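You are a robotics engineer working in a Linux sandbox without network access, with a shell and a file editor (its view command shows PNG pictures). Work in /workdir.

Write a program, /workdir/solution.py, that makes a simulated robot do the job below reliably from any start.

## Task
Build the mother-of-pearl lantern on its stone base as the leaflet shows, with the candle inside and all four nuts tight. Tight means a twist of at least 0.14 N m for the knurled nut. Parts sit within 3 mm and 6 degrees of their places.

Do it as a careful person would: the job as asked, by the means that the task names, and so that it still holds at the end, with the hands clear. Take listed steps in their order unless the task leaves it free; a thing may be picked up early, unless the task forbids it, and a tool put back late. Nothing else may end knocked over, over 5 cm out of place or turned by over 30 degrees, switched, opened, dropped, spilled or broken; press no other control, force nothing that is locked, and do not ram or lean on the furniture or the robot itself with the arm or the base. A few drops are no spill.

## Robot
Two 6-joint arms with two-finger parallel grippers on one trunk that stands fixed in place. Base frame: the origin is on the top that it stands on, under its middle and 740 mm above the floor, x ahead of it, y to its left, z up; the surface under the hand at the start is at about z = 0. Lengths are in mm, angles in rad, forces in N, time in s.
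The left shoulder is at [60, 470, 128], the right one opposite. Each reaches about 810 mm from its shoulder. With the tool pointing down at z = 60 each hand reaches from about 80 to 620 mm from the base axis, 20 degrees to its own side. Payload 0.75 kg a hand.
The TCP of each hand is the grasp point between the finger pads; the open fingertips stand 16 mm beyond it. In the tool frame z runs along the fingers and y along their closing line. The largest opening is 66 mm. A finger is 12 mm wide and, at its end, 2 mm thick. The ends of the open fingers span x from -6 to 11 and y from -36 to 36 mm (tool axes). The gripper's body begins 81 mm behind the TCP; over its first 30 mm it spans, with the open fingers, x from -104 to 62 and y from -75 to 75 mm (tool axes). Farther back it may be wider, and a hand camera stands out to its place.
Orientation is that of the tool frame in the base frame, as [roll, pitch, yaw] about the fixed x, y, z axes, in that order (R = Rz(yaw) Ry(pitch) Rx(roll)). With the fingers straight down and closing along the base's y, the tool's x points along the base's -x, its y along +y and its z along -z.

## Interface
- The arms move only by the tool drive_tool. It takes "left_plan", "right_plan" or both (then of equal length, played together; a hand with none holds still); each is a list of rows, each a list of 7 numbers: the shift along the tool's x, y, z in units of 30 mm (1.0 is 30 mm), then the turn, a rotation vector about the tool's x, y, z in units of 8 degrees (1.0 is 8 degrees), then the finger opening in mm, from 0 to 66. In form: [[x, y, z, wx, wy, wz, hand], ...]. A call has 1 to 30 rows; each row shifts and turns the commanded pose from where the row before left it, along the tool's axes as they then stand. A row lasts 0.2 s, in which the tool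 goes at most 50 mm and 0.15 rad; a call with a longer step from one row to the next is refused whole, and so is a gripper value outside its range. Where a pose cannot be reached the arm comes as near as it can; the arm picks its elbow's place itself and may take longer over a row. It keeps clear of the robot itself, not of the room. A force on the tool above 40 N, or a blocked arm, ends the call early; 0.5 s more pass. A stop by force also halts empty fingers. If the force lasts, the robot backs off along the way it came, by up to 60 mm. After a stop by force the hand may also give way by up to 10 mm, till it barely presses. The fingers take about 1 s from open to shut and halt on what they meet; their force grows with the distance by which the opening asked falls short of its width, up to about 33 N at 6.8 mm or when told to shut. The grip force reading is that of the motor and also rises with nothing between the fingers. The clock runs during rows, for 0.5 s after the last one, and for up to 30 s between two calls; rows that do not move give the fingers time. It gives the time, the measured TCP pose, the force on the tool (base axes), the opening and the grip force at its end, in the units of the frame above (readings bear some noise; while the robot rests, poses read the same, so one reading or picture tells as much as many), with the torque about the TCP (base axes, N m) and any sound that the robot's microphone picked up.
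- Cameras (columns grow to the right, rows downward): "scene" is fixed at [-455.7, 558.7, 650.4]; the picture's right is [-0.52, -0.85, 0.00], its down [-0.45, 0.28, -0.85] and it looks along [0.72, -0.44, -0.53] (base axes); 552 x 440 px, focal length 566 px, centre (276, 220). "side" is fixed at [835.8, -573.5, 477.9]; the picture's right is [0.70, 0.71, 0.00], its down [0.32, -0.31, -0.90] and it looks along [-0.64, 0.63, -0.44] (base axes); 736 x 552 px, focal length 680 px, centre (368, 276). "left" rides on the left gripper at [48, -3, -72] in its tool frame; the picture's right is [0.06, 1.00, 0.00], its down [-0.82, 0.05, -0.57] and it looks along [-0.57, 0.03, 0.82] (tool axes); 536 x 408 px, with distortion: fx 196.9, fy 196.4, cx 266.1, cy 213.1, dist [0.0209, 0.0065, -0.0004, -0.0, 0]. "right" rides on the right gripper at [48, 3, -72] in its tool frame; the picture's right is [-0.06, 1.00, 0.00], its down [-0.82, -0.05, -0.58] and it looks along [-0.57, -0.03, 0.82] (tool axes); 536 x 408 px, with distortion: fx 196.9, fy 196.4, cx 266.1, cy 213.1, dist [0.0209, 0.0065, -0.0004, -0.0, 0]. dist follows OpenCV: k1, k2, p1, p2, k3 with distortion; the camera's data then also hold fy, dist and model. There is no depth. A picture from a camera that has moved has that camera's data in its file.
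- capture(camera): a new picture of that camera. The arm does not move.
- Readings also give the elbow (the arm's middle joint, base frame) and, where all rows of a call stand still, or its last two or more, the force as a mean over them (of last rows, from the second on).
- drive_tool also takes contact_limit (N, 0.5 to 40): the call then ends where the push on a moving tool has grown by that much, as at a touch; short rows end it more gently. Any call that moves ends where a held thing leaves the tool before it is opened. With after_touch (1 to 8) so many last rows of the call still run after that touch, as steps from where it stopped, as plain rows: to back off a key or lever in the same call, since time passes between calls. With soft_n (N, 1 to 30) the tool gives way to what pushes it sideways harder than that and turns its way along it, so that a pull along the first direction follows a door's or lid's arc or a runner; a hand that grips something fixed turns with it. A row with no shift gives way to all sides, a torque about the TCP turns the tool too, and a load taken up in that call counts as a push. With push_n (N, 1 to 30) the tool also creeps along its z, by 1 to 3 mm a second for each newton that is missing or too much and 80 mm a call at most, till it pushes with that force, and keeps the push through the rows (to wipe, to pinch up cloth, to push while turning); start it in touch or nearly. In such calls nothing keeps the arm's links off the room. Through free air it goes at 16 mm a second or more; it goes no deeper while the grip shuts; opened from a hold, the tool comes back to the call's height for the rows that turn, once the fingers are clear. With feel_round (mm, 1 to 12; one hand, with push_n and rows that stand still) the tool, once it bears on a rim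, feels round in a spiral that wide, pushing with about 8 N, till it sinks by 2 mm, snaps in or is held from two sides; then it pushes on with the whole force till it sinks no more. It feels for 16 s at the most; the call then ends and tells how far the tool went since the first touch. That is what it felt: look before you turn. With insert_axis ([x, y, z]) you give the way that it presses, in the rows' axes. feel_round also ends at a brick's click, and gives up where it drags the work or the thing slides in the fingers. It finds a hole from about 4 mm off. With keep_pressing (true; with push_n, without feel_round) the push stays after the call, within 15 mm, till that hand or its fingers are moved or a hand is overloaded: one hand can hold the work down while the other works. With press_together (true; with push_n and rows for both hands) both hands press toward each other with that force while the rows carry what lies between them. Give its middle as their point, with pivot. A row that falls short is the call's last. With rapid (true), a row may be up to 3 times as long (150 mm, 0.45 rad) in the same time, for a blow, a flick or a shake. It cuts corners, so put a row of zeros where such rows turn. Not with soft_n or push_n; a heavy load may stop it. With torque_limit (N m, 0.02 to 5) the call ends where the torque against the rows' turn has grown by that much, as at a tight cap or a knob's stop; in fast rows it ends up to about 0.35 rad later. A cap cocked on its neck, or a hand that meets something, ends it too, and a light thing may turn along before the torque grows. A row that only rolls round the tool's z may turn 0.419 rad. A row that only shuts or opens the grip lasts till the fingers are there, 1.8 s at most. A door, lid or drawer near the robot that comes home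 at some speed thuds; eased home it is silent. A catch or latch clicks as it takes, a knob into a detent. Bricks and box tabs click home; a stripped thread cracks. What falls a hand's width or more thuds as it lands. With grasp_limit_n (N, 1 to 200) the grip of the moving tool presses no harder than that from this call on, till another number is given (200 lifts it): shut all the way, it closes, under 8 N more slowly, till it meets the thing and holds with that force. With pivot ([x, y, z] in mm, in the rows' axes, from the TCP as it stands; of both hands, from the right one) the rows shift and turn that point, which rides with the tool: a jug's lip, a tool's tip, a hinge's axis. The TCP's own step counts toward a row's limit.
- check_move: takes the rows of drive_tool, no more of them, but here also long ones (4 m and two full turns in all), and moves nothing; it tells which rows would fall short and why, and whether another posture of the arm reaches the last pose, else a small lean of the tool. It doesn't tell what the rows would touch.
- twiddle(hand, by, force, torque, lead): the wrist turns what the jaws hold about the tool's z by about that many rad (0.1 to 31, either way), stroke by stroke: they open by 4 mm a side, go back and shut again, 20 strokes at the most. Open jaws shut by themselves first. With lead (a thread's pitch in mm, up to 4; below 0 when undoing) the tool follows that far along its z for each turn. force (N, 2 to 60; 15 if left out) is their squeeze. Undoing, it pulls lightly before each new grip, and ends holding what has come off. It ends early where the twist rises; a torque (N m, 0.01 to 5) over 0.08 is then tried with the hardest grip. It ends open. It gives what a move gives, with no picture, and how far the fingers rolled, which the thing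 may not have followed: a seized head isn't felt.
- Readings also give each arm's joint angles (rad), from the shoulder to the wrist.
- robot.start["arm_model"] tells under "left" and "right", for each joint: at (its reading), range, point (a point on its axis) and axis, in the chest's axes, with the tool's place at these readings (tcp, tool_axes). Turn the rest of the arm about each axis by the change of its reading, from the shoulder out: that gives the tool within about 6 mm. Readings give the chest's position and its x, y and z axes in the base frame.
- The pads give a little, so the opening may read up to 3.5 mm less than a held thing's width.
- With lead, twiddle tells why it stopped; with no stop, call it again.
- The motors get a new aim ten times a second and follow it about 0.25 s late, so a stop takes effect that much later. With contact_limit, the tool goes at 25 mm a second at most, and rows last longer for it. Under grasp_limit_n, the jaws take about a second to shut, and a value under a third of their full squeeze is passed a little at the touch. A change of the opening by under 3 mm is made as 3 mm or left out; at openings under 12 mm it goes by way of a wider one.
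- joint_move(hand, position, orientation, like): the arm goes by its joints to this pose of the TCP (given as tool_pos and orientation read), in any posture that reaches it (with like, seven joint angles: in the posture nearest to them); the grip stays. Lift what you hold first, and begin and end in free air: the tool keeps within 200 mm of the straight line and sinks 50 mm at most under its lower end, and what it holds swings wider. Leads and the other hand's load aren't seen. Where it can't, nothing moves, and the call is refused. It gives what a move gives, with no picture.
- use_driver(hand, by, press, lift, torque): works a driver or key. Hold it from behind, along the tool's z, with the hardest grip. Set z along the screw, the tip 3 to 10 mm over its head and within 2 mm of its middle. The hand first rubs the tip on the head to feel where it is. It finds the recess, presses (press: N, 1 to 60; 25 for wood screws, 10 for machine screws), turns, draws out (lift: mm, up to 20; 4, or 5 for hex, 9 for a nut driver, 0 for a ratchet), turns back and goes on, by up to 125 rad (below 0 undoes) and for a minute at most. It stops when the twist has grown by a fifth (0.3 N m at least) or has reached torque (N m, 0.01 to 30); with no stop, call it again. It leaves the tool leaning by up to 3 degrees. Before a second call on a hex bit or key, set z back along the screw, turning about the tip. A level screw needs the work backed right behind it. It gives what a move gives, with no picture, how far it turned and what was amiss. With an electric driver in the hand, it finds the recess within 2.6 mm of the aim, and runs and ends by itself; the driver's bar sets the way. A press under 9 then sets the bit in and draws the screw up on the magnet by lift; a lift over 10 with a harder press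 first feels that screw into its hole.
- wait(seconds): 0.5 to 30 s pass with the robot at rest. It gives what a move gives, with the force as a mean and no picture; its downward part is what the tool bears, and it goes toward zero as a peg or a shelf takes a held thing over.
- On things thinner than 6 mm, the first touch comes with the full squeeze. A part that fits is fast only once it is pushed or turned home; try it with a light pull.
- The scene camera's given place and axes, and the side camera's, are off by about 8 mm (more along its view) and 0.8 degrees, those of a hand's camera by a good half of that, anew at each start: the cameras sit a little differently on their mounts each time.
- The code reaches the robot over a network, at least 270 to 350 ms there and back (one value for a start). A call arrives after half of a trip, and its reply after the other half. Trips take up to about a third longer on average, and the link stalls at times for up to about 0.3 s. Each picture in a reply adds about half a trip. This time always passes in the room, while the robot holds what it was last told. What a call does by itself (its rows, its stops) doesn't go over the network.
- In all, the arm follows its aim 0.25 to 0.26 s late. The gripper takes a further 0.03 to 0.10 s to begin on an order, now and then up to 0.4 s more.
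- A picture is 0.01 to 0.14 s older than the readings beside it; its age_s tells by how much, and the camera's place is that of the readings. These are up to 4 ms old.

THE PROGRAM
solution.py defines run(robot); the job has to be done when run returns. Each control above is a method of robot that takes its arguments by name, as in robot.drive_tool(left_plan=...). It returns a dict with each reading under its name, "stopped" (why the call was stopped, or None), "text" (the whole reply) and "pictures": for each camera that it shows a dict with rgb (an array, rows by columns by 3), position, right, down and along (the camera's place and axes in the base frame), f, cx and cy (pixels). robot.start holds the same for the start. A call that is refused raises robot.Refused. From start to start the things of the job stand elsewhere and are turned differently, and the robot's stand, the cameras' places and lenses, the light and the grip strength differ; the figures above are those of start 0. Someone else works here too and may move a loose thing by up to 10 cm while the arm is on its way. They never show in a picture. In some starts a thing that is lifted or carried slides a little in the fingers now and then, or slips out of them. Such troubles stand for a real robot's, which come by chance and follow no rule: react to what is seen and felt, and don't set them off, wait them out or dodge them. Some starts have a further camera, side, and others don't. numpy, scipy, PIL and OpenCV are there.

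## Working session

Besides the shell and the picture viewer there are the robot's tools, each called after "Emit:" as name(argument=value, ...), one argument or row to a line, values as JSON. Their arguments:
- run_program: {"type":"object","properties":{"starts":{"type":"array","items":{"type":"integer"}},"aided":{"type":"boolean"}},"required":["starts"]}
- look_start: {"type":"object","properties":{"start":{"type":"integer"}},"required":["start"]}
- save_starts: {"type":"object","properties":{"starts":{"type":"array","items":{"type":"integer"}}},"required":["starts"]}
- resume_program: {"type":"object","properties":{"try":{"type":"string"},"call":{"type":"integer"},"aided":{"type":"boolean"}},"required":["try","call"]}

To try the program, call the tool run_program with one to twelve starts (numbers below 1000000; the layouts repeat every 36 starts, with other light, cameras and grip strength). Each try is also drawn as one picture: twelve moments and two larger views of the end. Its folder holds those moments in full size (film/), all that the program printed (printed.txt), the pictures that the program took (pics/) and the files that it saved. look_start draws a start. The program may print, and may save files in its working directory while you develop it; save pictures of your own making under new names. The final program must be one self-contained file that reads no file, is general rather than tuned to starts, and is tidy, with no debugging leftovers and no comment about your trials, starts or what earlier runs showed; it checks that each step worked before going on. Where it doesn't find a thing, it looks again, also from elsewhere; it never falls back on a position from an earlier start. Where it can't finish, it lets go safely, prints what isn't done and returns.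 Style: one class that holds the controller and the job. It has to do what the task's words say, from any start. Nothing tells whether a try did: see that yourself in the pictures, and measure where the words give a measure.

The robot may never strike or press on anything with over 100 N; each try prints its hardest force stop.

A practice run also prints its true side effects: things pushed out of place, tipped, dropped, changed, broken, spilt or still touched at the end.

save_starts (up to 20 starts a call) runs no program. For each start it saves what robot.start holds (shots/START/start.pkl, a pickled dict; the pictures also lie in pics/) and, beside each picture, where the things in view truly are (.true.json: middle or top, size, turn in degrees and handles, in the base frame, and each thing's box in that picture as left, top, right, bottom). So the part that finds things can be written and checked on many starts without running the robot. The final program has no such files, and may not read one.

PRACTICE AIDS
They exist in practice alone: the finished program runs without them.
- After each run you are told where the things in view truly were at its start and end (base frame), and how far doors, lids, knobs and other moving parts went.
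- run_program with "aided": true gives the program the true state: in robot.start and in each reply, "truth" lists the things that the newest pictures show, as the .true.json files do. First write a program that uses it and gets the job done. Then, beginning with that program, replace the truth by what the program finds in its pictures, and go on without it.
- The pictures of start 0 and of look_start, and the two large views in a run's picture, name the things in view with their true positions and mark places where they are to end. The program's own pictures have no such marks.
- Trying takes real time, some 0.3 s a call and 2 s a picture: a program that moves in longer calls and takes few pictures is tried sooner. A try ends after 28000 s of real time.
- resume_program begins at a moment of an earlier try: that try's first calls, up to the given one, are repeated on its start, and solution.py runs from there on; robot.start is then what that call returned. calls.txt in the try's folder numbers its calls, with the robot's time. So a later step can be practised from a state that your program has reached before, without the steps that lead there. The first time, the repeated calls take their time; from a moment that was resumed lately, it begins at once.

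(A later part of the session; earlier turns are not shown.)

View /workdir/tmp/a.jpg

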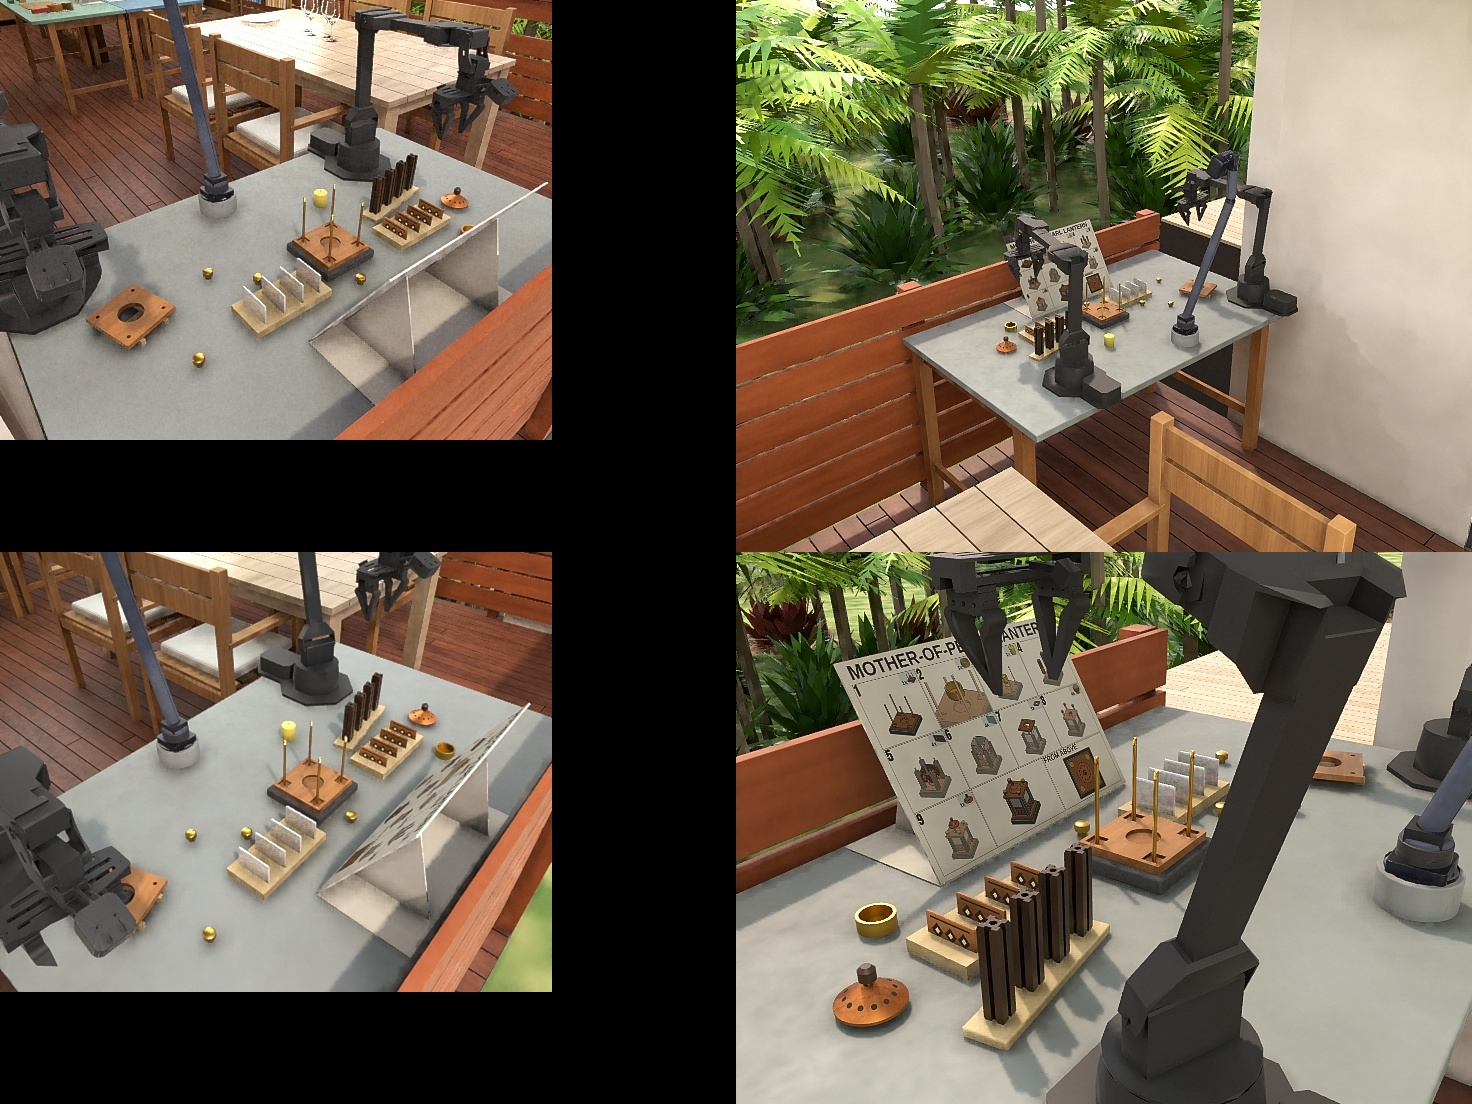

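```bash
cd /workdir && ls && wc -l src/* && cat src/a_geometry.py src/b_shapes.py
```

```text
boot.py
boot2.py
boot3.py
carve.py
core.py
dev.py
exp.py
geo0.py
kin0.py
kin1.py
lab.py
lg.sh
lib0.py
mk.py
mkres.py
mv.py
ov.py
pics
runs
shots
show.py
solution.py
src
start0
sub.py
tmp
util.py
vis0.py
  145 src/a_geometry.py
  316 src/b_shapes.py
  211 src/c_pictures.py
  207 src/d_filter.py
  181 src/e_seeing.py
  173 src/f_motion.py
  168 src/g_planning.py
  347 src/h_handling.py
 1748 total
"""Builds the mother-of-pearl lantern with two soft arms and their hand cameras.

One Kalman filter holds the errors of both arms and the poses of all things.
It is fed by matching the edges of simple solid models in the hand pictures.
Grasps are planned against the same models, and a part that one arm cannot
take all the way is set down for the other. Units are mm, rad, N and s.
"""
import itertools
from types import SimpleNamespace as Record

import cv2
import numpy as np
from numpy.linalg import inv, norm
from scipy.spatial import ConvexHull
from scipy.spatial.transform import Rotation

DEG = np.pi / 180


# ---------------------------------------------------------------- poses

def shift(x=0.0, y=0.0, z=0.0):
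    pose = np.eye(4)
    pose[:3, 3] = x, y, z
    return pose


def spin(axis, angle):
    """A turn about the axis x (0), y (1) or z (2)."""
    i, j = (axis + 1) % 3, (axis + 2) % 3
    pose = np.eye(4)
    pose[i, i] = pose[j, j] = np.cos(angle)
    pose[j, i], pose[i, j] = np.sin(angle), -np.sin(angle)
    return pose


def motion(step):
    """The pose for a shift and a rotation vector."""
    pose = shift(*step[:3])
    pose[:3, :3] = cv2.Rodrigues(np.array(step[3:], float))[0]
    return pose


def step_of(pose):
    return np.r_[pose[:3, 3], Rotation.from_matrix(pose[:3, :3]).as_rotvec()]


def carry(pose, points):
    return np.asarray(points, float) @ pose[:3, :3].T + pose[:3, 3]


def adjoint(pose):
    """Takes a small motion in the pose's own axes to the outer axes."""
    turn = pose[:3, :3]
    return np.block([[turn, np.cross(pose[:3, 3], turn.T).T], [np.zeros((3, 3)), turn]])


def wrap(angle):
    return (angle + np.pi) % (2 * np.pi) - np.pi


# ---------------------------------------------------------------- arms

SHOULDERS = {"left": np.array([60.0, 470.0, 128.0]), "right": np.array([60.0, -470.0, 128.0])}
JOINT_SIGNS = {"left": np.array([-1, 1, 1, -1, 1, -1]), "right": np.ones(6)}
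CAMERA_MOUNTS = {"left": motion([47.9, -3.0, -71.1, -0.4908, -0.4618, 1.4584]),
                 "right": motion([47.9, 2.8, -72.1, -0.4692, -0.4986, 1.5752])}
UPPER_ARM, ELBOW_BEND = np.hypot(60, 300), np.arctan2(60, 300)
FOREARM, HAND = 300.0, 199.8
JOINT_AXES = (2, 1, 1, 2, 1, 2)
LINKS = (shift(), shift(60, 0, 300), shift(z=FOREARM), shift(), shift(), shift(z=HAND))
JOINT_LOW = np.array([-2.9, -1.5, 0.42, -2.0, 0.35, -2.95])
JOINT_HIGH = np.array([2.9, 1.15, 2.85, 2.0, 2.12, 2.95])

# How far a joint's command has to lead it: a constant, a part per kg m of load, and the same two toward its travel.
LEADS = np.array([[0, 0, 2.5, 0], [-4.8, -24.6, 7.8, 13.9], [-4, 0, 8, 0], [0, 0, 3.5, 0], [0, -60, 3.5, 0], [0, 0, 2.5, 0]]) * 1e-3
LEAD_SPREAD = np.diag([3e-3, 4e-3, 2e-3, 3e-3])


def chain(side, joints):
    """The frames of the six joints and, last, of the tool."""
    frames, pose = [], shift(*SHOULDERS[side])
    for axis, angle, link in zip(JOINT_AXES, joints, LINKS):
        frames.append(pose)
        pose = pose @ spin(axis, angle) @ link
    return frames + [pose]


def joints_for(side, tool, least_bend=0.0):
    """Joint angles for a tool pose; out of reach, the elbow comes out with its least bend."""
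    wrist = tool[:3, 3] - HAND * tool[:3, 2] - SHOULDERS[side]
    cosine = (wrist @ wrist - UPPER_ARM ** 2 - FOREARM ** 2) / (2 * UPPER_ARM * FOREARM)
    bend = np.arccos(np.clip(cosine, -1, np.cos(least_bend)))
    waist = np.arctan2(wrist[1], wrist[0])
    shoulder = (np.arctan2(norm(wrist[:2]), wrist[2]) - ELBOW_BEND
                - np.arctan2(FOREARM * np.sin(bend), UPPER_ARM + FOREARM * np.cos(bend)))
    rest = (spin(2, waist) @ spin(1, shoulder + bend + ELBOW_BEND))[:3, :3].T @ tool[:3, :3]
    return np.array([waist, shoulder, bend + ELBOW_BEND, np.arctan2(rest[1, 2], rest[0, 2]),
                     np.arccos(np.clip(rest[2, 2], -1, 1)), np.arctan2(rest[2, 1], -rest[2, 0])])


def joint_twists(frames):
    axes = np.array([frame[:3, axis] for frame, axis in zip(frames, JOINT_AXES)])
    return np.hstack([np.cross([frame[:3, 3] for frame in frames[:6]], axes), axes]).T


def gravity_load(frames):
    """The arm's own weight about each joint, in kg m."""
    elbow, wrist, tool = frames[2][:3, 3], frames[4][:3, 3], frames[6]
    masses = np.array([1.0, 0.6, 0.3, 0.7])
    centres = np.array([elbow, (elbow + wrist) / 2, wrist, tool[:3, 3] - 110 * tool[:3, 2]])
    twists = joint_twists(frames)
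    rise = twists[2][:, None] + np.outer(twists[3], centres[:, 1]) - np.outer(twists[4], centres[:, 0])
    beyond = np.arange(4) >= np.array([0, 0, 1, 2, 3, 3])[:, None]
    return -(rise * beyond) @ masses / 1000


def lead_terms(side, joints, way):
    load = gravity_load(chain(side, joints))
    return np.c_[np.ones(6), load, way, way * abs(load)]


def raised(side, joints, rise, inward=0, ahead=0):
    """Joint angles that lift the tool, draw it in or put it ahead; where the reach ends, it is drawn in further."""
    change = shift(ahead - inward * np.cos(joints[0]), -inward * np.sin(joints[0]), rise)
    lifted = joints_for(side, change @ chain(side, joints)[6], JOINT_LOW[2] - ELBOW_BEND)
    return np.clip(lifted, JOINT_LOW, JOINT_HIGH) if rise or inward or ahead else joints


def stride_between(side, first, second):
    """The length of a move in mm; a turn counts as the way of a point 220 mm from its axis."""
    step = step_of(inv(chain(side, first)[6]) @ chain(side, second)[6])
    return max(norm(step[:3]), 220 * norm(step[3:]), 150 * abs(second - first).max())


def outward_pose(side, reach, azimuth, height, tilt, roll):
    """A tool pose about a shoulder; the angles (degrees) count toward the other arm."""
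    mirror = 1 if side == "right" else -1
    return (shift(*SHOULDERS[side][:2]) @ spin(2, mirror * azimuth * DEG) @ shift(reach, 0, height)
            @ spin(1, np.pi - tilt * DEG) @ spin(2, mirror * roll * DEG))


SURVEY = [(440, 62, 280, 0, 0), (250, 100, 270, -10, 45), (330, 50, 270, -10, 0), (330, 50, 270, -10, -45),
          (450, 30, 270, 15, 0), (400, 0, 270, 0, 45), (330, 0, 270, -10, 45), (200, -5, 270, -10, 0)]
PARKED = (220, 0, 280, -5, 0)

# ---------------------------------------------------------------- shapes

# Each material's range of warmth (log of red over blue), redness (the share of
# it that lies between red and green) and light (log, against the table).
ANY, DARK, EBONY, WOOD, PINE, BRASS, WAX, SHELL, INLAY, PAPER, PRINT, TABLE = range(12)
COLOURS = {
    DARK: ((-0.25, 0.17), (-9.0, 9.0), (-4.0, -0.50)),
    EBONY: ((0.12, 0.90), (0.36, 1.20), (-4.0, -0.42)),
    WOOD: ((0.47, 1.50), (0.41, 0.64), (-1.3, 0.40)),
    PINE: ((0.21, 0.55), (0.22, 0.46), (-0.9, 0.50)),
    BRASS: ((0.48, 4.00), (0.11, 0.37), (-1.5, 0.65)),
    WAX: ((0.22, 1.15), (-0.15, 0.19), (-0.7, 0.80)),
    SHELL: ((-0.14, 0.42), (-9.0, 9.0), (-0.75, 0.85)),
    INLAY: ((0.38, 1.30), (0.39, 0.64), (-1.7, 0.05)),
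    PAPER: ((0.00, 0.26), (-9.0, 9.0), (-0.75, 0.40)),
    PRINT: ((-0.10, 1.30), (-9.0, 9.0), (-3.0, -0.70)),
    TABLE: ((-0.40, 0.20), (-9.0, 9.0), (-1.1, 0.50)),
}


def rectangle(length, width, x=0.0, y=0.0):
    return np.array([[-1, -1], [1, -1], [1, 1], [-1, 1]]) * [length / 2, width / 2] + [x, y]


def circle(radius, x=0.0, y=0.0, count=24):
    angles = np.arange(count) * 2 * np.pi / count
    return radius * np.c_[np.cos(angles), np.sin(angles)] + [x, y]


def level(outline, z):
    return np.c_[outline, np.full(len(outline), z)]


def lines(starts, ends):
    return [("edges", pair) for pair in np.stack([starts, ends], 1).astype(float)]


def loop(outline, z):
    return lines(level(outline, z), np.roll(level(outline, z), -1, 0))


def ring(radius, z, x=0.0, y=0.0):
    count = 24 if radius > 8 else 10
    return loop(circle(radius / np.cos(np.pi / count), x, y, count), z)


def solid(corners, material):
    corners = np.array(corners, float)
    planes = ConvexHull(corners).equations
    planes = planes[np.unique(planes.round(4) + 0.0, axis=0, return_index=True)[1]]
    touching = abs(corners @ planes[:, :3].T + planes[:, 3]) < 1e-3
    rims = [np.linspace(corners[i], corners[j], int(norm(corners[i] - corners[j]) / 5) + 2)
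            for i, j in itertools.combinations(range(len(corners)), 2) if (touching[i] & touching[j]).sum() > 1]
    centre = corners.mean(0)
    return [("solids", Record(corners=corners, planes=planes, material=material, centre=centre,
                              radius=norm(corners - centre, axis=1).max(),
                              rim=np.unique(np.vstack(rims).round(2), axis=0)))]


def prism(outline, bottom, top, material):
    return solid(np.vstack([level(outline, bottom), level(outline, top)]), material)


def block(outline, bottom, top, material):
    """A prism with all its edges."""
    return (prism(outline, bottom, top, material) + loop(outline, bottom) + loop(outline, top)
            + lines(level(outline, bottom), level(outline, top)))


def lathe(profile, material, x=0.0, y=0.0):
    """A convex turned part, from (radius, height) pairs."""
    count = 12 if max(profile)[0] > 5 else 6
    return (solid(np.vstack([level(circle(r, x, y, count), z) for r, z in profile]), material)
            + [("cones", (x, y, *low, *high)) for low, high in zip(profile, profile[1:])])


def shape(pieces, bevel=0.0, contrast=1.0):
    """A solid model; a bevel leaves it open by so much where the edges of its faces across y show."""
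    parts = {key: [value for kind, value in pieces if kind == key] for key in ("edges", "cones", "solids")}
    corners = np.vstack([piece.corners for piece in parts["solids"]])
    centre = (corners.min(0) + corners.max(0)) / 2
    return Record(edges=np.reshape(parts["edges"], (-1, 2, 3)), cones=parts["cones"], solids=parts["solids"], bevel=bevel,
                  contrast=contrast, corners=corners, centre=centre, radius=norm(corners - centre, axis=1).max(),
                  rim=np.vstack([piece.rim for piece in parts["solids"]]))


def outline_from(form, eye):
    """The edges of a shape, with the silhouettes of its round parts as seen from eye."""
    edges = [form.edges]
    for x, y, r0, z0, r1, z1 in form.cones:
        ratio = (r0 + (r1 - r0) * (eye[2] - z0) / (z1 - z0)) / (np.hypot(eye[0] - x, eye[1] - y) + 1e-6)
        if abs(ratio) < 1:
            for angle in np.arctan2(eye[1] - y, eye[0] - x) + np.arccos(ratio) * np.array([-1, 1]):
                c, s = np.cos(angle), np.sin(angle)
                edges.append([[[x + r0 * c, y + r0 * s, z0], [x + r1 * c, y + r1 * s, z1]]])
    return np.concatenate(edges)


DECK, ROD_TIP, RODS = 35.8, 153.5, rectangle(88, 88)


def base_shape():
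    pieces = prism(rectangle(146, 146), 0, 24, DARK) + block(rectangle(124, 124), 24, DECK, WOOD) + ring(23.75, DECK)
    for x, y in RODS:
        pieces += (loop(rectangle(23.3, 23.3, x, y), DECK) + ring(1.8, ROD_TIP, x, y)
                   + lathe([(2.9, DECK), (2.9, ROD_TIP - 1.4), (1.8, ROD_TIP)], BRASS, x, y))
    return shape(pieces)


def post_shape():
    side = level([[10.2, -10.2], [10.2, -3.7], [7, -3.7], [7, 3.7], [10.2, 3.7]], 0)
    grooved = np.vstack([carry(spin(2, k * np.pi / 2), side)[:, :2] for k in range(4)])
    square = rectangle(22, 22)
    return shape(prism(rectangle(21.6, 21.6), 0, 104, EBONY) + loop(grooved, 104) + ring(3.6, 104)
                 + [edge for k, edge in enumerate(loop(grooved * 1.06, 0)) if k % 5 in (0, 4)]
                 + lines(level(square, 0), level(square, 104)))


def frame_shape():
    pieces = block(rectangle(120, 120), 0, 10, WOOD) + ring(25.7, 10)
    return shape(pieces + [edge for x, y in RODS for edge in ring(3.55, 10, x, y)])


def leaflet_shape():
    """A board that leans back, on its props, with the two dark drawings of its bottom row."""
    def on_board(outline, depth):
        return carry(spin(1, 30 * DEG), np.c_[np.full(len(outline), depth), outline])

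    board, drawings = rectangle(421, 301, 0, 155.5), [rectangle(68, 66.5, -125, 52), circle(31, 26, 52, 6)]
    pieces = solid(np.vstack([on_board(board, 0), level(rectangle(190, 421, 100), 0)]), PAPER)
    for outline in drawings:
        pieces += solid(np.vstack([on_board(outline, -0.3), on_board(outline, 0)]), PRINT)
    for outline in (board, drawings[0]):
        pieces += lines(on_board(outline, -0.3), np.roll(on_board(outline, -0.3), -1, 0))
    return shape(pieces)


def finger_shape(sign):
    outer, inner = [(7.6, 3.2, 16), (17.8, 23.3, -33)], [(-1.1, -0.3, 16), (-20.7, 5.25, -35)]
    blade = outer + inner + [(-1.5, 3.2, 16), (-13, 23.3, -33), (7.6, -0.3, 16), (19, 5.25, -35)]
    knuckle = [(x, y, z) for y, z, xs in ((5.3, -35, (-21, 22)), (23, -33, (-16, 18)), (28, -43, (-22, 24)),
                                          (28, -57, (-24, 26)), (7, -57, (-27, 30)), (6.5, -45, (-27, 30))) for x in xs]
    outer, inner, blade, knuckle = (np.array(points) * [1, sign, 1] for points in (outer, inner, blade, knuckle))
    return shape(solid(blade, DARK) + solid(knuckle, DARK) + prism(rectangle(44, 22, 0, 18 * sign), -77, -57, DARK)
                 + lines([outer[0], inner[0]], [outer.mean(0), inner[1]]))


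SHAPES = {
    "base": base_shape(),
    "leaflet": leaflet_shape(),
    "post rack": shape(block(rectangle(50, 220), 0, 12, PINE)
                       + [peg for y in (-81, -27, 27, 81) for peg in prism(circle(3, 0, y, 4), 12, 38, PINE)]),
    "panel rack": shape(block(rectangle(92, 190), 0, 18, PINE)),
    "pane rack": shape(block(rectangle(92, 190), 0, 18, PINE)),
    "post": post_shape(),
    "panel": shape(block(rectangle(72, 3.8), 0, 40, INLAY), 0.3),
    "pane": shape(block(rectangle(71.6, 3.4), 0, 58, SHELL), 0.4, 0.8),
    "frame": frame_shape(),
    "cup": shape(lathe([(23, 0), (23, 20)], BRASS) + ring(23, 0) + ring(23, 20) + ring(19.1, 20)),
    "candle": shape(lathe([(18, 0), (18, 40)], WAX) + ring(18, 0) + ring(18, 40)),
    "cowl": shape(lathe([(24, 0), (24, 10)], WOOD) + lathe([(36, 10), (36, 12), (7, 30)], WOOD) + ring(36, 11)
                  + lathe([(6, 30), (9.2, 37), (7.6, 47.5), (4.7, 51)], EBONY) + ring(4.7, 51)),
    "nut": shape(lathe([(7, 0), (7, 9.6)], BRASS) + lathe([(11, 9.6), (11, 18.8), (5, 21.6)], BRASS)
                 + ring(7, 0) + ring(11, 9.6) + ring(11, 18.8), contrast=0.6),
}
FINISHED = shape(prism(rectangle(122, 122), 0, 165, ANY))
STAND = shape(prism(rectangle(140, 140), 0, 14, ANY))  # what the frame lies on at first
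FINGERS = {sign: finger_shape(sign) for sign in (-1, 1)}
PALM = shape(prism(rectangle(62, 150), -130, -76, DARK) + prism(rectangle(20, 20, 52), -110, -69, DARK)
             + prism(rectangle(70, 42, -69), -135, -88, DARK) + lathe([(35, -230), (35, -130)], DARK))
FOREARM_SHAPE = shape(lathe([(42, -FOREARM - 30), (42, 35)], DARK))

# What each rack holds: the kind of part, the pitch and the height of the part's foot.
RACKS = {"post rack": ("post", 54, 12), "panel rack": ("panel", 46, 5), "pane rack": ("pane", 46, 5)}
RACK_DEPTH = 13.0

# How a thing is searched for: its telling material and the turns (degrees) to begin with; a round thing has one.
QUARTER, HALF = (0, 22, 45, 68), range(0, 180, 20)
LOOKS = {"base": (WOOD, QUARTER), "leaflet": (PRINT, (-12, 0, 12)), "post rack": (PINE, HALF),
         "panel rack": (PINE, HALF), "pane rack": (PINE, HALF), "frame": (WOOD, QUARTER), "cowl": (WOOD, (0,)),
         "candle": (WAX, (0,)), "cup": (BRASS, (0,)), "nut": (BRASS, (0,)),
         "post": (EBONY, QUARTER), "panel": (INLAY, HALF), "pane": (SHELL, HALF)}


def lying(radius, length, slope=0.0):
    """A part on its side, its middle over the origin; the slope is that of its axis, up from the rim of its foot."""
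    return shift(-length / 2 * np.cos(slope), 0, radius * np.cos(slope)) @ spin(1, np.pi / 2 - slope)


# The ways in which a thing may rest on the table, each with its rank: how many quarter turns it is from upright.
RESTS = {kind: [(0, shift())] for kind in SHAPES} | {
    "frame": [(0, shift(z=14)), (0, shift())],
    "nut": [(0, shift()), (1, lying(11, 21.6)), (1, lying(7, 21.6, 22.6 * DEG)), (2, shift(z=21.6) @ spin(1, np.pi))],
    "cup": [(0, shift()), (1, lying(23, 20))],
    "candle": [(0, shift()), (1, lying(18, 40))],
    "post": [(0, shift()), (1, lying(11, 104))],
    "panel": [(2, shift(0, 20, 2) @ spin(0, np.pi / 2))],
    "pane": [(2, shift(0, 29, 2) @ spin(0, np.pi / 2))],
}
ON_END = {"panel": lying(36, 40), "pane": lying(36, 58)}


def rack_slots(kind):
    _, pitch, foot = RACKS[kind]
    return [shift(0, pitch * (k - 1.5), foot) for k in range(4)]


FIXTURES = shape(lathe([(50, 0), (50, 75)], DARK) + lathe([(30, 75), (30, 600)], DARK)
                 + [piece for x, y, _ in SHOULDERS.values()
                    for piece in lathe([(105, 0), (105, 25)], DARK, x, y) + lathe([(75, 25), (75, 130)], DARK, x, y)])
WALL = shape(prism(rectangle(900, 40, -30, -720), 0, 600, ANY))  # the house, to the right of the base


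def pack(scene):
    """The solids of (shape, pose) pairs, laid out for quick distances."""
    pieces = [Record(planes=piece.planes @ inv(pose), corners=carry(pose, piece.corners), rim=carry(pose, piece.rim))
              for form, pose in scene for piece in form.solids]
    planes, corners = [piece.planes for piece in pieces], [piece.corners for piece in pieces]
    return Record(pieces=pieces, planes=np.vstack(planes), corners=np.vstack(corners),
                  first_planes=np.cumsum([0, *map(len, planes)])[:-1], first_corners=np.cumsum([0, *map(len, corners)])[:-1])


FOREARM_PACK = pack([(FOREARM_SHAPE, shift())])


def clearance(mover, pose, world, enough):
    """The gap between a pack in a pose and another pack, or a value of at least `enough`."""
    def heights(planes, place, points):
        planes = planes @ place
        return planes[:, :3] @ points.T + planes[:, 3:]

    def parted(first, place, second):
        lowest = np.minimum.reduceat(heights(first.planes, place, second.corners), second.first_corners, 1)
        return np.maximum.reduceat(lowest, first.first_planes, 0)

    back = inv(pose)
    bounds = np.maximum(parted(mover, back, world), parted(world, pose, mover).T)
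    for index in np.argsort(bounds, axis=None):
        i, j = divmod(index, bounds.shape[1])
        if bounds[i, j] >= enough or enough < -2:
            break
        own, other = mover.pieces[i], world.pieces[j]
        near = min(heights(own.planes, back, other.rim).max(0).min(), heights(other.planes, pose, own.rim).max(0).min())
        enough = min(enough, max(near, bounds[i, j]))
    return enough


# ---------------------------------------------------------------- the parts and their places

def grasps(point, width, tilts, gap=7.0, ahead=2.0, beyond=0.0, axes=shift()):
    """Ways to hold a part across its y: a place on the pads (ahead of and beyond the TCP) comes to a point of it."""
    return [Record(tool=axes @ shift(*point) @ spin(1, np.pi - tilt * DEG) @ shift(-ahead, 0, -beyond), width=width,
                   opening=min(width + 2 * gap, 66.0), cost=cost, give=0) for tilt, cost in tilts.items()]


def turns_about_z(count):
    return [spin(2, k * 2 * np.pi / count) for k in range(count)]


POST_FOOT, POST_TOP = 31.0, 135.0
PLATES = ("panel", "pane")

# A nut: the height of its knurl, the thread's length and pitch, and the wrist's turn to either side in a stroke.
KNURL, THREAD, PITCH, STROKE = 14.0, 5.5, 1.0, 2.7
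LEAST_TWIST, AMPLE_TWIST = 0.18, 0.25  # N m as read: the wrist's friction comes on top of the 0.14 N m that are asked
LEANING = {0: 0.3, 12: 0.0, 24: 0.4, 36: 1.5, -12: 1.0}
AWKWARD = {-24: 3.0, -12: 2.0, 0: 2.0, 12: 2.0, 24: 2.0, 36: 2.5, 48: 3.0}
TIPPING = {-132: 0.0, -60: 0.5, -45: 0.0, -30: 0.0, 30: 0.0, 45: 0.0, 60: 0.5, 90: 0.0, 132: 0.0}

# In the leaflet's order. Seats are in the base's frame; the gate is the height above a seat at which the part has to
# find an opening; the guide is the kind of part that forms that opening; a part may slide its last mm (drop) by itself.
PARTS = {
    "cup": Record(grasps=grasps((0, 0, 25), 46, {0: 0, -5: 0.2, 5: 0.2}), likes=turns_about_z(24),
                  seats=[shift(z=30)], gate=5.8, guide=None, drop=0),
    "candle": Record(grasps=grasps((0, 0, 38), 36, {0: 0, -7: 0.2, 7: 0.1}), likes=turns_about_z(24),
                     seats=[shift(z=34)], gate=16, guide="cup", drop=0),
    "post": Record(grasps=grasps((0, 0, 91), 22, LEANING), likes=turns_about_z(4),
                   seats=[shift(x, y, POST_FOOT) for x, y in RODS], gate=ROD_TIP - POST_FOOT, guide=None, drop=0),
    "panel": Record(grasps=[grasp for tilt in (0, -6, 12, 24, 36, 48)
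                            for grasp in grasps((min(tilt * 0.7, 10), 0, 42), 4, {tilt: abs(tilt) / 30}, 8)],
                    likes=turns_about_z(2), seats=[turn @ shift(0, 44, DECK) for turn in turns_about_z(4)],
                    gate=POST_TOP - DECK, guide="post", drop=48),
    "pane": Record(grasps=grasps((0, 0, 54), 4, LEANING, 8), likes=turns_about_z(2),
                   seats=[turn @ shift(0, 44, DECK + 40) for turn in turns_about_z(4)], gate=POST_TOP - DECK - 40,
                   guide="post", drop=0),
    "frame": Record(grasps=grasps((0, 42.6, 2.5), 35, {0: 0, 12: 0.3, 24: 1.0}, 7, 3, 15), likes=turns_about_z(4),
                    seats=[shift(z=POST_TOP)], gate=ROD_TIP - POST_TOP, guide=None, drop=0),
    "nut": Record(grasps=grasps((0, 0, 22), 22, {0: 0}, ahead=0), likes=turns_about_z(24),
                  seats=[shift(x, y, POST_TOP + 10) for x, y in RODS], gate=ROD_TIP - POST_TOP - 10, guide=None, drop=0),
    "cowl": Record(grasps=grasps((0, 0, 34), 18.4, {0: 0, 12: 0.2, 24: 1.0}, 7, 1, 14), likes=turns_about_z(24),
                   seats=[shift(z=POST_TOP + 2.6)], gate=7.4, guide="frame", drop=0),
}

# Further grasps, for a part that stands where the usual ones do not get at it.
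SPARE_GRASPS = {
    "cup": grasps((0, 0, 13), 46, AWKWARD, beyond=10),
    "candle": grasps((0, 0, 28), 36, AWKWARD, beyond=10),
    "post": grasps((0, 0, 98), 22, AWKWARD),
    "panel": [grasp for x in (-18, 0, 18) for grasp in grasps((x, 0, 32), 4, AWKWARD, 8, beyond=12)],
    "pane": [grasp for x in (-18, 0, 18) for grasp in grasps((x, 0, 48), 4, AWKWARD, 8, beyond=12)],
    "frame": grasps((0, 42.6, 3.5), 35, AWKWARD, 7, 3, 15),
    "nut": grasps((0, 0, 13), 22, AWKWARD | {60: 4.0}, beyond=10),
    "cowl": grasps((0, 0, 36), 18.4, AWKWARD, 7, 1, 14),
}

# Grasps by which a fallen part is turned on the table or tipped up; a plate goes by its edges onto its end first.
TIPPING_GRASPS = {
    "cup": grasps((0, 0, 11), 46, TIPPING, beyond=6),
    "candle": grasps((0, 0, 24), 36, TIPPING, beyond=6),
    "post": grasps((0, 0, 72), 22, TIPPING, beyond=11),
    "nut": grasps((0, 0, 12), 22, TIPPING, beyond=11)
    + grasps((0, 0, 0), 21.6, {0: 1.0}, beyond=9, axes=shift(z=10.8) @ spin(0, np.pi / 2)),
} | {kind: grasps((-22, 0, height - 12), 4, {45: 0}, 8, beyond=6)
     + grasps((0, 0, 52), height, TIPPING, beyond=17, axes=inv(ON_END[kind]) @ spin(2, np.pi / 2))
     for kind, height in (("panel", 40), ("pane", 58))}
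```

```bash
cd /workdir && cat src/f_motion.py src/g_planning.py
```

```text
    # ---- moving

    def order(self, name, arm, **arguments):
        """One call of the robot for an arm; gives why it was stopped, if it was."""
        try:
            self.reading = getattr(self.robot, name)(**arguments)
        except self.robot.Refused as refusal:
            return f"refused, {refusal}"
        arm.joints, arm.travelled = self.read_joints(arm.side), []
        arm.opening = self.reading[arm.side + "_opening"]
        return self.reading["stopped"]

    @staticmethod
    def command_for(arm, joints):
        aim = joints + (arm.leads * lead_terms(arm.side, joints, arm.way)).sum(1)
        aim[2] = max(aim[2], ELBOW_BEND + 0.12)
        return aim

    @staticmethod
    def learn_leads(arm):
        """Learns sag and friction from where the joints came to rest, of those that travelled one way at the end."""
        terms = lead_terms(arm.side, arm.joints, arm.way)
        for j in arm.travelled:
            doubt = arm.lead_doubt[j] + np.diag([0.5e-3, 0, 0.4e-3, 0]) ** 2
            gain = doubt @ terms[j] / (terms[j] @ doubt @ terms[j] + 2.5e-3 ** 2)
            arm.leads[j] += gain * np.clip(arm.aim[j] - arm.joints[j] - arm.leads[j] @ terms[j], -8e-3, 8e-3)
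            arm.lead_doubt[j] = doubt - np.outer(gain, terms[j] @ doubt)

    def restate(self, arm):
        """Sets the arm's command outright; a long series of rows lets it drift."""
        tool = chain(arm.side, arm.aim)[6]
        stopped = self.order("joint_move", arm, hand=arm.side, position=tool[:3, 3].tolist(),
                             orientation=Rotation.from_matrix(tool[:3, :3]).as_euler("xyz").tolist(),
                             like=np.insert(arm.aim * JOINT_SIGNS[arm.side], 2, 0).tolist())
        if stopped:
            print(f"The {arm.side} arm did not take a new command: {stopped}")

    def take_over(self, arm, joints):
        """Gives an arm whose command is not known a new one."""
        arm.way = np.zeros(6)
        arm.aim = self.command_for(arm, joints)
        self.restate(arm)

    def check_hold(self, arm):
        """Notes a held part as lost if the fingers have closed on nothing."""
        part = arm.held
        if part and arm.opening < part.width / 2:
            arm.held = None
            self.lose(part)
            raise Trouble(f"the {part.kind} slipped out of the fingers")

    def follow(self, arm, path, opening=None, learn=True):
        """Drives through joint readings, one a row, with the command led by what sag and friction take."""
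        arm.grip = arm.grip if opening is None else float(opening)
        rows, last, start = [], arm.joints, arm.joints
        for joints in path:
            moved = abs(joints - last) > 1e-3
            arm.way, last = np.where(moved, np.sign(joints - last), arm.way), np.where(moved, joints, last)
            aim = self.command_for(arm, joints)
            poses = [chain(arm.side, between)[6]
                     for between in np.linspace(arm.aim, aim, int(stride_between(arm.side, arm.aim, aim) / 31) + 2)]
            rows += [[*(step_of(inv(a) @ b) / ([30] * 3 + [8 * DEG] * 3)).tolist(), arm.grip] for a, b in zip(poses, poses[1:])]
            arm.aim = aim
        for first in range(0, len(rows), 30):
            stopped = self.order("drive_tool", arm, **{arm.side + "_plan": rows[first:first + 30]})
            if stopped:
                self.note("STOP", stopped, self.pose(arm)[:3, 3].round())  # DEV
                self.take_over(arm, arm.joints)
                self.set_grip(arm, arm.grip)
            self.check_hold(arm)
            if stopped:
                raise Trouble(f"the {arm.side} arm was stopped: {stopped}")
        self.tally(arm, start, path, learn)  # DEV
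        if learn:
            arm.travelled = np.flatnonzero((arm.joints - ([start] * 5 + list(path))[-6]) * arm.way > 3e-3)

    def relax(self, arm):
        """Takes the lead for friction off the command, so that the arm rests without strain."""
        arm.way = np.zeros(6)
        self.follow(arm, [arm.joints], learn=False)

    def set_grip(self, arm, opening):
        arm.grip = float(opening)
        self.order("drive_tool", arm, **{arm.side + "_plan": [[0.0] * 6 + [arm.grip]] * 2})

    def joints_to(self, arm, tool):
        """The joint readings at which the hand truly has a pose."""
        joints = joints_for(arm.side, tool)
        return joints - self.joint_errors(arm, joints - self.joint_errors(arm, joints))

    def glide(self, arm, tool, stride=10, learn=True):
        """Moves the hand straight to a pose, slowing down toward its end."""
        start = self.pose(arm)
        step = step_of(inv(start) @ tool)
        count = int(1.5 * max(norm(step[:3]), 220 * norm(step[3:])) / stride) + 2
        shares = np.sin(np.arange(1, count + 1) / count * np.pi / 2)
        self.follow(arm, [self.joints_to(arm, start @ motion(share * step)) for share in shares], learn=learn)

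    def wiggle(self, arm, tool, radius, twist):
        """Presses toward a pose while circling about it, wider and then narrower."""
        angles = np.arange(1, 29) * 2 * np.pi / 7
        sizes = np.sin(np.pi * (angles / angles[-1]) ** 1.4)
        around = [shift(*tool[:3, 3]) @ shift(size * radius * np.cos(angle), size * radius * np.sin(angle))
                  @ spin(2, size * twist * np.sin(0.7 * angle)) @ shift(*-tool[:3, 3]) for size, angle in zip(sizes, angles)]
        self.follow(arm, [self.joints_to(arm, change @ tool) for change in around], learn=False)

    def obstacles(self, but=None, extra=()):
        room = [(FIXTURES, shift()), (WALL, shift(y=100 if self.base.local is None else self.base.local[1, 3]))]
        return pack(room + [(body.form, self.pose(body)) for body in self.known() + list(extra) if body is not but])

    def hand(self, arm, opening, part=None):
        return pack([(PALM, shift())] + [(body.form, body.local) for body in self.fingers(arm, opening) + [part] if body])

    def travel(self, arm, tool, opening=None):
        """Moves the hand to a pose by the lowest way that keeps clear of all things, stepping aside if need be."""
        self.restate(arm)
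        world, goal = self.obstacles(arm.held, self.limb(self.other(arm))), self.joints_to(arm, tool)
        hand = self.hand(arm, max(arm.opening, opening or 0), arm.held)

        def room(joints):
            pose = self.hand_pose(arm, joints)
            return clearance(hand, pose, world, min(25, carry(pose, hand.corners)[:, 2].min()))

        ends, best = (room(arm.joints), room(goal)), None
        detours = sorted(itertools.product((0, 40, 90, 150, 220), repeat=2), key=sum)
        for aside, rises in itertools.product(((0, 0), (120, 0), (0, 90)), detours):
            corners = [arm.joints, raised(arm.side, arm.joints, rises[0]), raised(arm.side, goal, rises[1]), goal]
            if any(aside):
                corners[2:2] = [raised(arm.side, corner, 0, *aside) for corner in corners[1:3]]
            path = np.vstack([arm.joints] + [np.linspace(a, b, int(stride_between(arm.side, a, b) / 7) + 2)[1:]
                                             for a, b in zip(corners, corners[1:]) if a is not b])
            gone = 7 * np.arange(len(path))
            needs = np.minimum(20, np.minimum(ends[0] + 0.15 * gone, ends[1] + 0.15 * gone[::-1]) - 2)
            rooms, lack = np.zeros(len(path)), 0
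            for index in np.argsort(np.arange(len(path)) % 4, kind="stable"):
                rooms[index] = room(path[index])
                lack = max(lack, (needs[index] - rooms[index]) / max(needs[index], 3))
                if best and lack >= best.lack:
                    break
            else:
                best = Record(path=path, rooms=rooms, lack=lack)
            if best.lack <= 0:
                break
        if best.lack > 0.7:
            raise Trouble(f"the {arm.side} hand has no free way")
        rows, index = [], 0
        while index < len(best.path) - 1:
            index += int(np.clip(min(best.rooms[index:index + 5].min() / 6, 1 + index, (len(best.path) - index) / 2), 1, 4))
            rows.append(best.path[index])
        self.follow(arm, rows, opening)

    def park(self, arm):
        if not arm.parked:
            self.travel(arm, outward_pose(arm.side, *PARKED))
            arm.parked = True

    def call_on(self, arm):
        """Clears the table for an arm."""
        self.park(self.other(arm))
        arm.parked = False

    def watch(self, arm, depth):
        """Brings the free hand's camera to face the plate that an arm is about to lower by some depth."""
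        helper, plate = self.other(arm), self.pose(arm.held)
        sweep = pack([(body.form, shift(z=-z) @ self.pose(body)) for body in self.limb(arm) for z in (0, depth)])
        tool = self.vantage(helper, plate[:3, 3], range(-45, 46, 15), (15, 30, 45), (210, 250, 290, 330),
                            lambda away, sight: away / max(abs(sight @ plate[:3, 1]), 0.05), [(sweep, 45), (self.obstacles(), 25)])
        if tool is None:
            return []
        helper.parked = False
        self.travel(helper, tool, 66)
        return [helper]

    # ---- planning

    @staticmethod
    def station(part, parent, local, world, gate=0.0, seat=None, rank=0, lean=shift(), cost=0.0):
        """A place where a hand may take a part or leave it; the opening that leads there lies `gate` above it."""
        return Record(part=part, parent=parent, local=local, world=world, gate=gate, rise=max(gate + 14, 40 * (seat is None)),
                      seat=seat, rank=rank, lean=lean, cost=cost, holds={})

    def place_of(self, station):
        """The pose of a station, in line with the parts that guide a part into it."""
        guides = self.all(PARTS[station.part.kind].guide) if station.parent is self.base else []
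        slips = [guide.local[:2, 3] - PARTS[guide.kind].seats[guide.seat][:2, 3] for guide in guides
                 if guide.seat is not None and norm(guide.local[:2, 3] - station.local[:2, 3]) < 50]
        return self.pose(station.parent) @ shift(*np.mean(slips or [(0, 0)], 0)) @ station.local

    def is_free(self, parent, local, part):
        point = carry(self.pose(parent) @ local, part.form.centre)
        return all(norm(carry(self.pose(body), body.form.centre) - point) > 20 for body in self.known()
                   if body is not part and (body.kind == part.kind or body.kind in PLATES))

    def best_hold(self, arm, grasp, station):
        """The cheapest way for a grasp to serve a station, among the part's equal turns, or None."""
        rules, options, seated = PARTS[station.part.kind], [], station.seat is not None
        if seated and station.part.kind == "nut" and (grasp.tool[2, 2] > -0.995 or norm(grasp.tool[:2, 3]) > 3.5):
            return None
        place = self.place_of(station)
        for like in np.array(rules.likes) @ station.lean:
            tool = place @ like @ grasp.tool
            if tool[2, 2] < -0.45 + 0.1 * grasp.give and abs(tool[2, 1]) < 0.2:
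                joints = np.array([self.joints_to(arm, shift(z=z) @ tool) for z in (0, station.rise)])
                spare = np.minimum(joints - JOINT_LOW, JOINT_HIGH - joints).min(0)
                if spare.min() > -0.06 * grasp.give:
                    strain = np.maximum(1 - spare / [0.2, 0.2, 0.3, 0.3, 0.2, 0.3], 0) ** 2 @ [1, 1, 2, 1, 1, 1]
                    options.append((strain + 0.3 * joints[0, 3] ** 2 + 0.12 * joints[0, 5] ** 2, like, tool))
        best, hand = None, options and self.hand(arm, grasp.width + 10 if seated else grasp.opening)
        least = 1 - 2 * grasp.give
        for cost, like, tool in sorted(options, key=lambda option: option[0]):
            if best and cost >= best.cost:
                break
            forearm = chain(arm.side, joints_for(arm.side, tool))[3]
            if carry(tool, hand.corners)[:, 2].min() < least - 0.5 or (
                    tool[2, 2] > -0.9 and clearance(FOREARM_PACK, forearm, station.world, 15) < 15):
                continue
            for drop in range(0, 1 + rules.drop * seated, 2):
                room = 8
                for z in np.arange(drop, station.rise + 12, 12):
                    room = clearance(hand, shift(z=z) @ tool, station.world, room) if room > least else room
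                roomy = station.cost + cost + drop / 6
                total = roomy + (8 - room) ** 2 / 16
                if room > least and (not best or total < best.cost):
                    best = Record(arm=arm, grasp=grasp, station=station, like=like, drop=drop, cost=total)
                if best and best.cost <= roomy:
                    break
        return best

    def hold_at(self, station, arm, grasp):
        if (arm.side, id(grasp)) not in station.holds:
            station.holds[arm.side, id(grasp)] = self.best_hold(arm, grasp, station)
        return station.holds[arm.side, id(grasp)]

    def holds_at(self, station, awkward=False):
        kind = station.part.kind
        choice = TIPPING_GRASPS[kind] if station.rank else PARTS[kind].grasps + SPARE_GRASPS[kind] * awkward
        holds = (self.hold_at(station, arm, grasp) for arm in self.arms.values() for grasp in choice)
        return [hold for hold in holds if hold]

    def takes_of(self, parts, awkward=False):
        """The holds that take any of some parts; awkward ones use spare grasps, and may tip the part as they close."""
        takes = []
        for part in parts:
            world = self.obstacles(part)
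            for tip in (0, -1, 1) if awkward and not part.rank else (0,):
                lean = shift(z=12) @ spin(0, tip * (4 if part.parent else 9) * DEG) @ shift(z=-12)
                takes += self.holds_at(self.station(part, None, self.pose(part), world, part.gate, None, part.rank, lean,
                                                    1.5 * abs(tip)), awkward)
        return takes

    def cheapest_move(self, takes, stations):
        """Of some holds that take a part, the cheapest that can also leave it at one of some stations.

        After setbacks chance has a say, so that the same move is not tried over and over.
        """
        pairs = ((take, self.hold_at(station, take.arm, take.grasp)) for take in takes for station in stations)
        moves = [Record(take=take, leave=leave, cost=6 + take.grasp.cost + take.cost + leave.cost
                        + self.rng.uniform(0, max(self.setbacks - 1, 0))) for take, leave in pairs if leave]
        return min(moves, key=lambda move: move.cost, default=None)

    def free_seats(self, part, world, leans=(0, 2, 4, 6, 8)):
        """The seats that are open to a part; a nut may lean a little for a far rod."""
        rules = PARTS[part.kind]
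        return [self.station(part, self.base, local, world, rules.gate, seat, 0, spin(1, -lean * DEG), lean / 3)
                for seat, local in enumerate(rules.seats) if self.is_free(self.base, local, part)
                for lean in (leans if part.kind == "nut" else (0,))]

    def free_slots(self, part, world, rank=0):
        """Where a plate or a post can wait: in a rack, and an upright plate also on a panel in the lantern."""
        rules, racks = PARTS["pane"], [rack for rack in self.known() if rack.kind in RACKS]
        places = [(self.base, rules.seats[panel.seat], rules.gate) for panel in self.all("panel")
                  if panel.seat is not None and part.kind in PLATES and not rank]
        places += [(rack, slot @ ON_END[part.kind] if rank else slot, RACK_DEPTH) for rack in racks for slot in rack_slots(rack.kind)
                   if part.kind in (("post",) if rack.kind == "post rack" else PLATES)]
        return [self.station(part, parent, local, world, gate, rank=rank) for parent, local, gate in places
                if self.is_free(parent, local, part)]

    def crowded(self, part):
        """The obstacles as they will be once the lantern stands and the frame has left its stand."""
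        return self.obstacles(part, [Record(kind="lantern", form=FINISHED, parent=self.base, local=shift()), *self.stands])

    def table_stops(self, part, rest, rank):
        """Places on the bare table that both hands reach, the handiest first, each with the part's turns."""
        world = self.crowded(part)
        probe = pack([(shape(prism(circle(4, count=4), 1, 60, ANY)), shift())])
        size = norm(carry(rest, part.form.corners)[:, :2], axis=1).max()
        spots = np.mgrid[60:470:20, -260:261:20].reshape(2, -1).T
        far = np.max([norm(spots - shoulder[:2], axis=1) for shoulder in SHOULDERS.values()], 0)
        spots, far = spots[far < 650], far[far < 650]
        rooms = np.array([clearance(probe, shift(*spot), world, size + 60) for spot in spots]) - size
        merits = np.where(rooms > 8, rooms - np.maximum(far - 520, 0) / 2, -np.inf)
        while np.isfinite(merits.max()):
            spot = spots[merits.argmax()]
            merits[norm(spots - spot, axis=1) < 35] = -np.inf
            yield [self.station(part, None, shift(*spot) @ turn @ rest, world, rank=rank)
                   for turn in turns_about_z(12)[:12 if rank else max(12 // len(PARTS[part.kind].likes), 1)]]

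    def stops(self, part, world, rank):
        """Batches of places where a part can wait in a posture of some rank."""
        rest = dict(RESTS[part.kind]).get(rank)
        if rest is None:
            return [[slot] for slot in self.free_slots(part, world, rank)]
        return list(itertools.islice(self.table_stops(part, rest, rank), 8 if rank else 26))

    def plan(self, part, takes):
        """The first move of the cheapest way from some holds to a free seat, by way of stops if need be."""
        world = self.obstacles(part)
        goals = self.free_seats(part, world)
        best = None if part.regrip else self.cheapest_move(takes, goals)
        for rank in range(part.rank + 1):
            batches = [] if best and best.cost < 13 else self.stops(part, world, rank)
            for count, stops in enumerate(batches):
                if best and count > (12 if part.kind in PLATES else 2 if rank else 5):
                    break
                for stop in stops:
                    first = self.cheapest_move(takes, [stop])
                    onward = first and self.cheapest_move(self.holds_at(stop), goals)
                    if onward and (not best or first.cost + onward.cost < best.cost):
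                        best = Record(take=first.take, leave=first.leave, cost=first.cost + onward.cost)
            if best:
                break
            goals = sum(batches[:8], [])
        return best

    def next_take(self, loose):
        """The move that brings one of some loose parts on. A seated pane may move on to a seat that no loose one gets to."""
        loose = [part for part in loose if part.parent is self.base] or loose
        stranded = [part for part in loose if not self.takes_of([part])]
        movable = [pane for pane in self.all("pane") if pane.kind == loose[0].kind and pane.seat is not None and pane.handled < 2]
        for parts, awkward in ((stranded, True), (loose, False), (loose, True), (movable, False)):
            move = parts and self.plan(loose[0] if parts is movable else parts[0], self.takes_of(parts, awkward))
            if move:
                return move
        return None

    def next_leave(self, arm):
        """Where the held part can go with the grasp as it truly is; a little less room and reach will do for that."""
        part = arm.held
        hold = Record(arm=arm, cost=0, grasp=Record(tool=inv(part.local), width=part.width, opening=part.width + 14, cost=0, give=1))
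        return self.plan(part, [hold]) or self.cheapest_move([hold], sum(self.stops(part, self.obstacles(part), part.rank), []))
```

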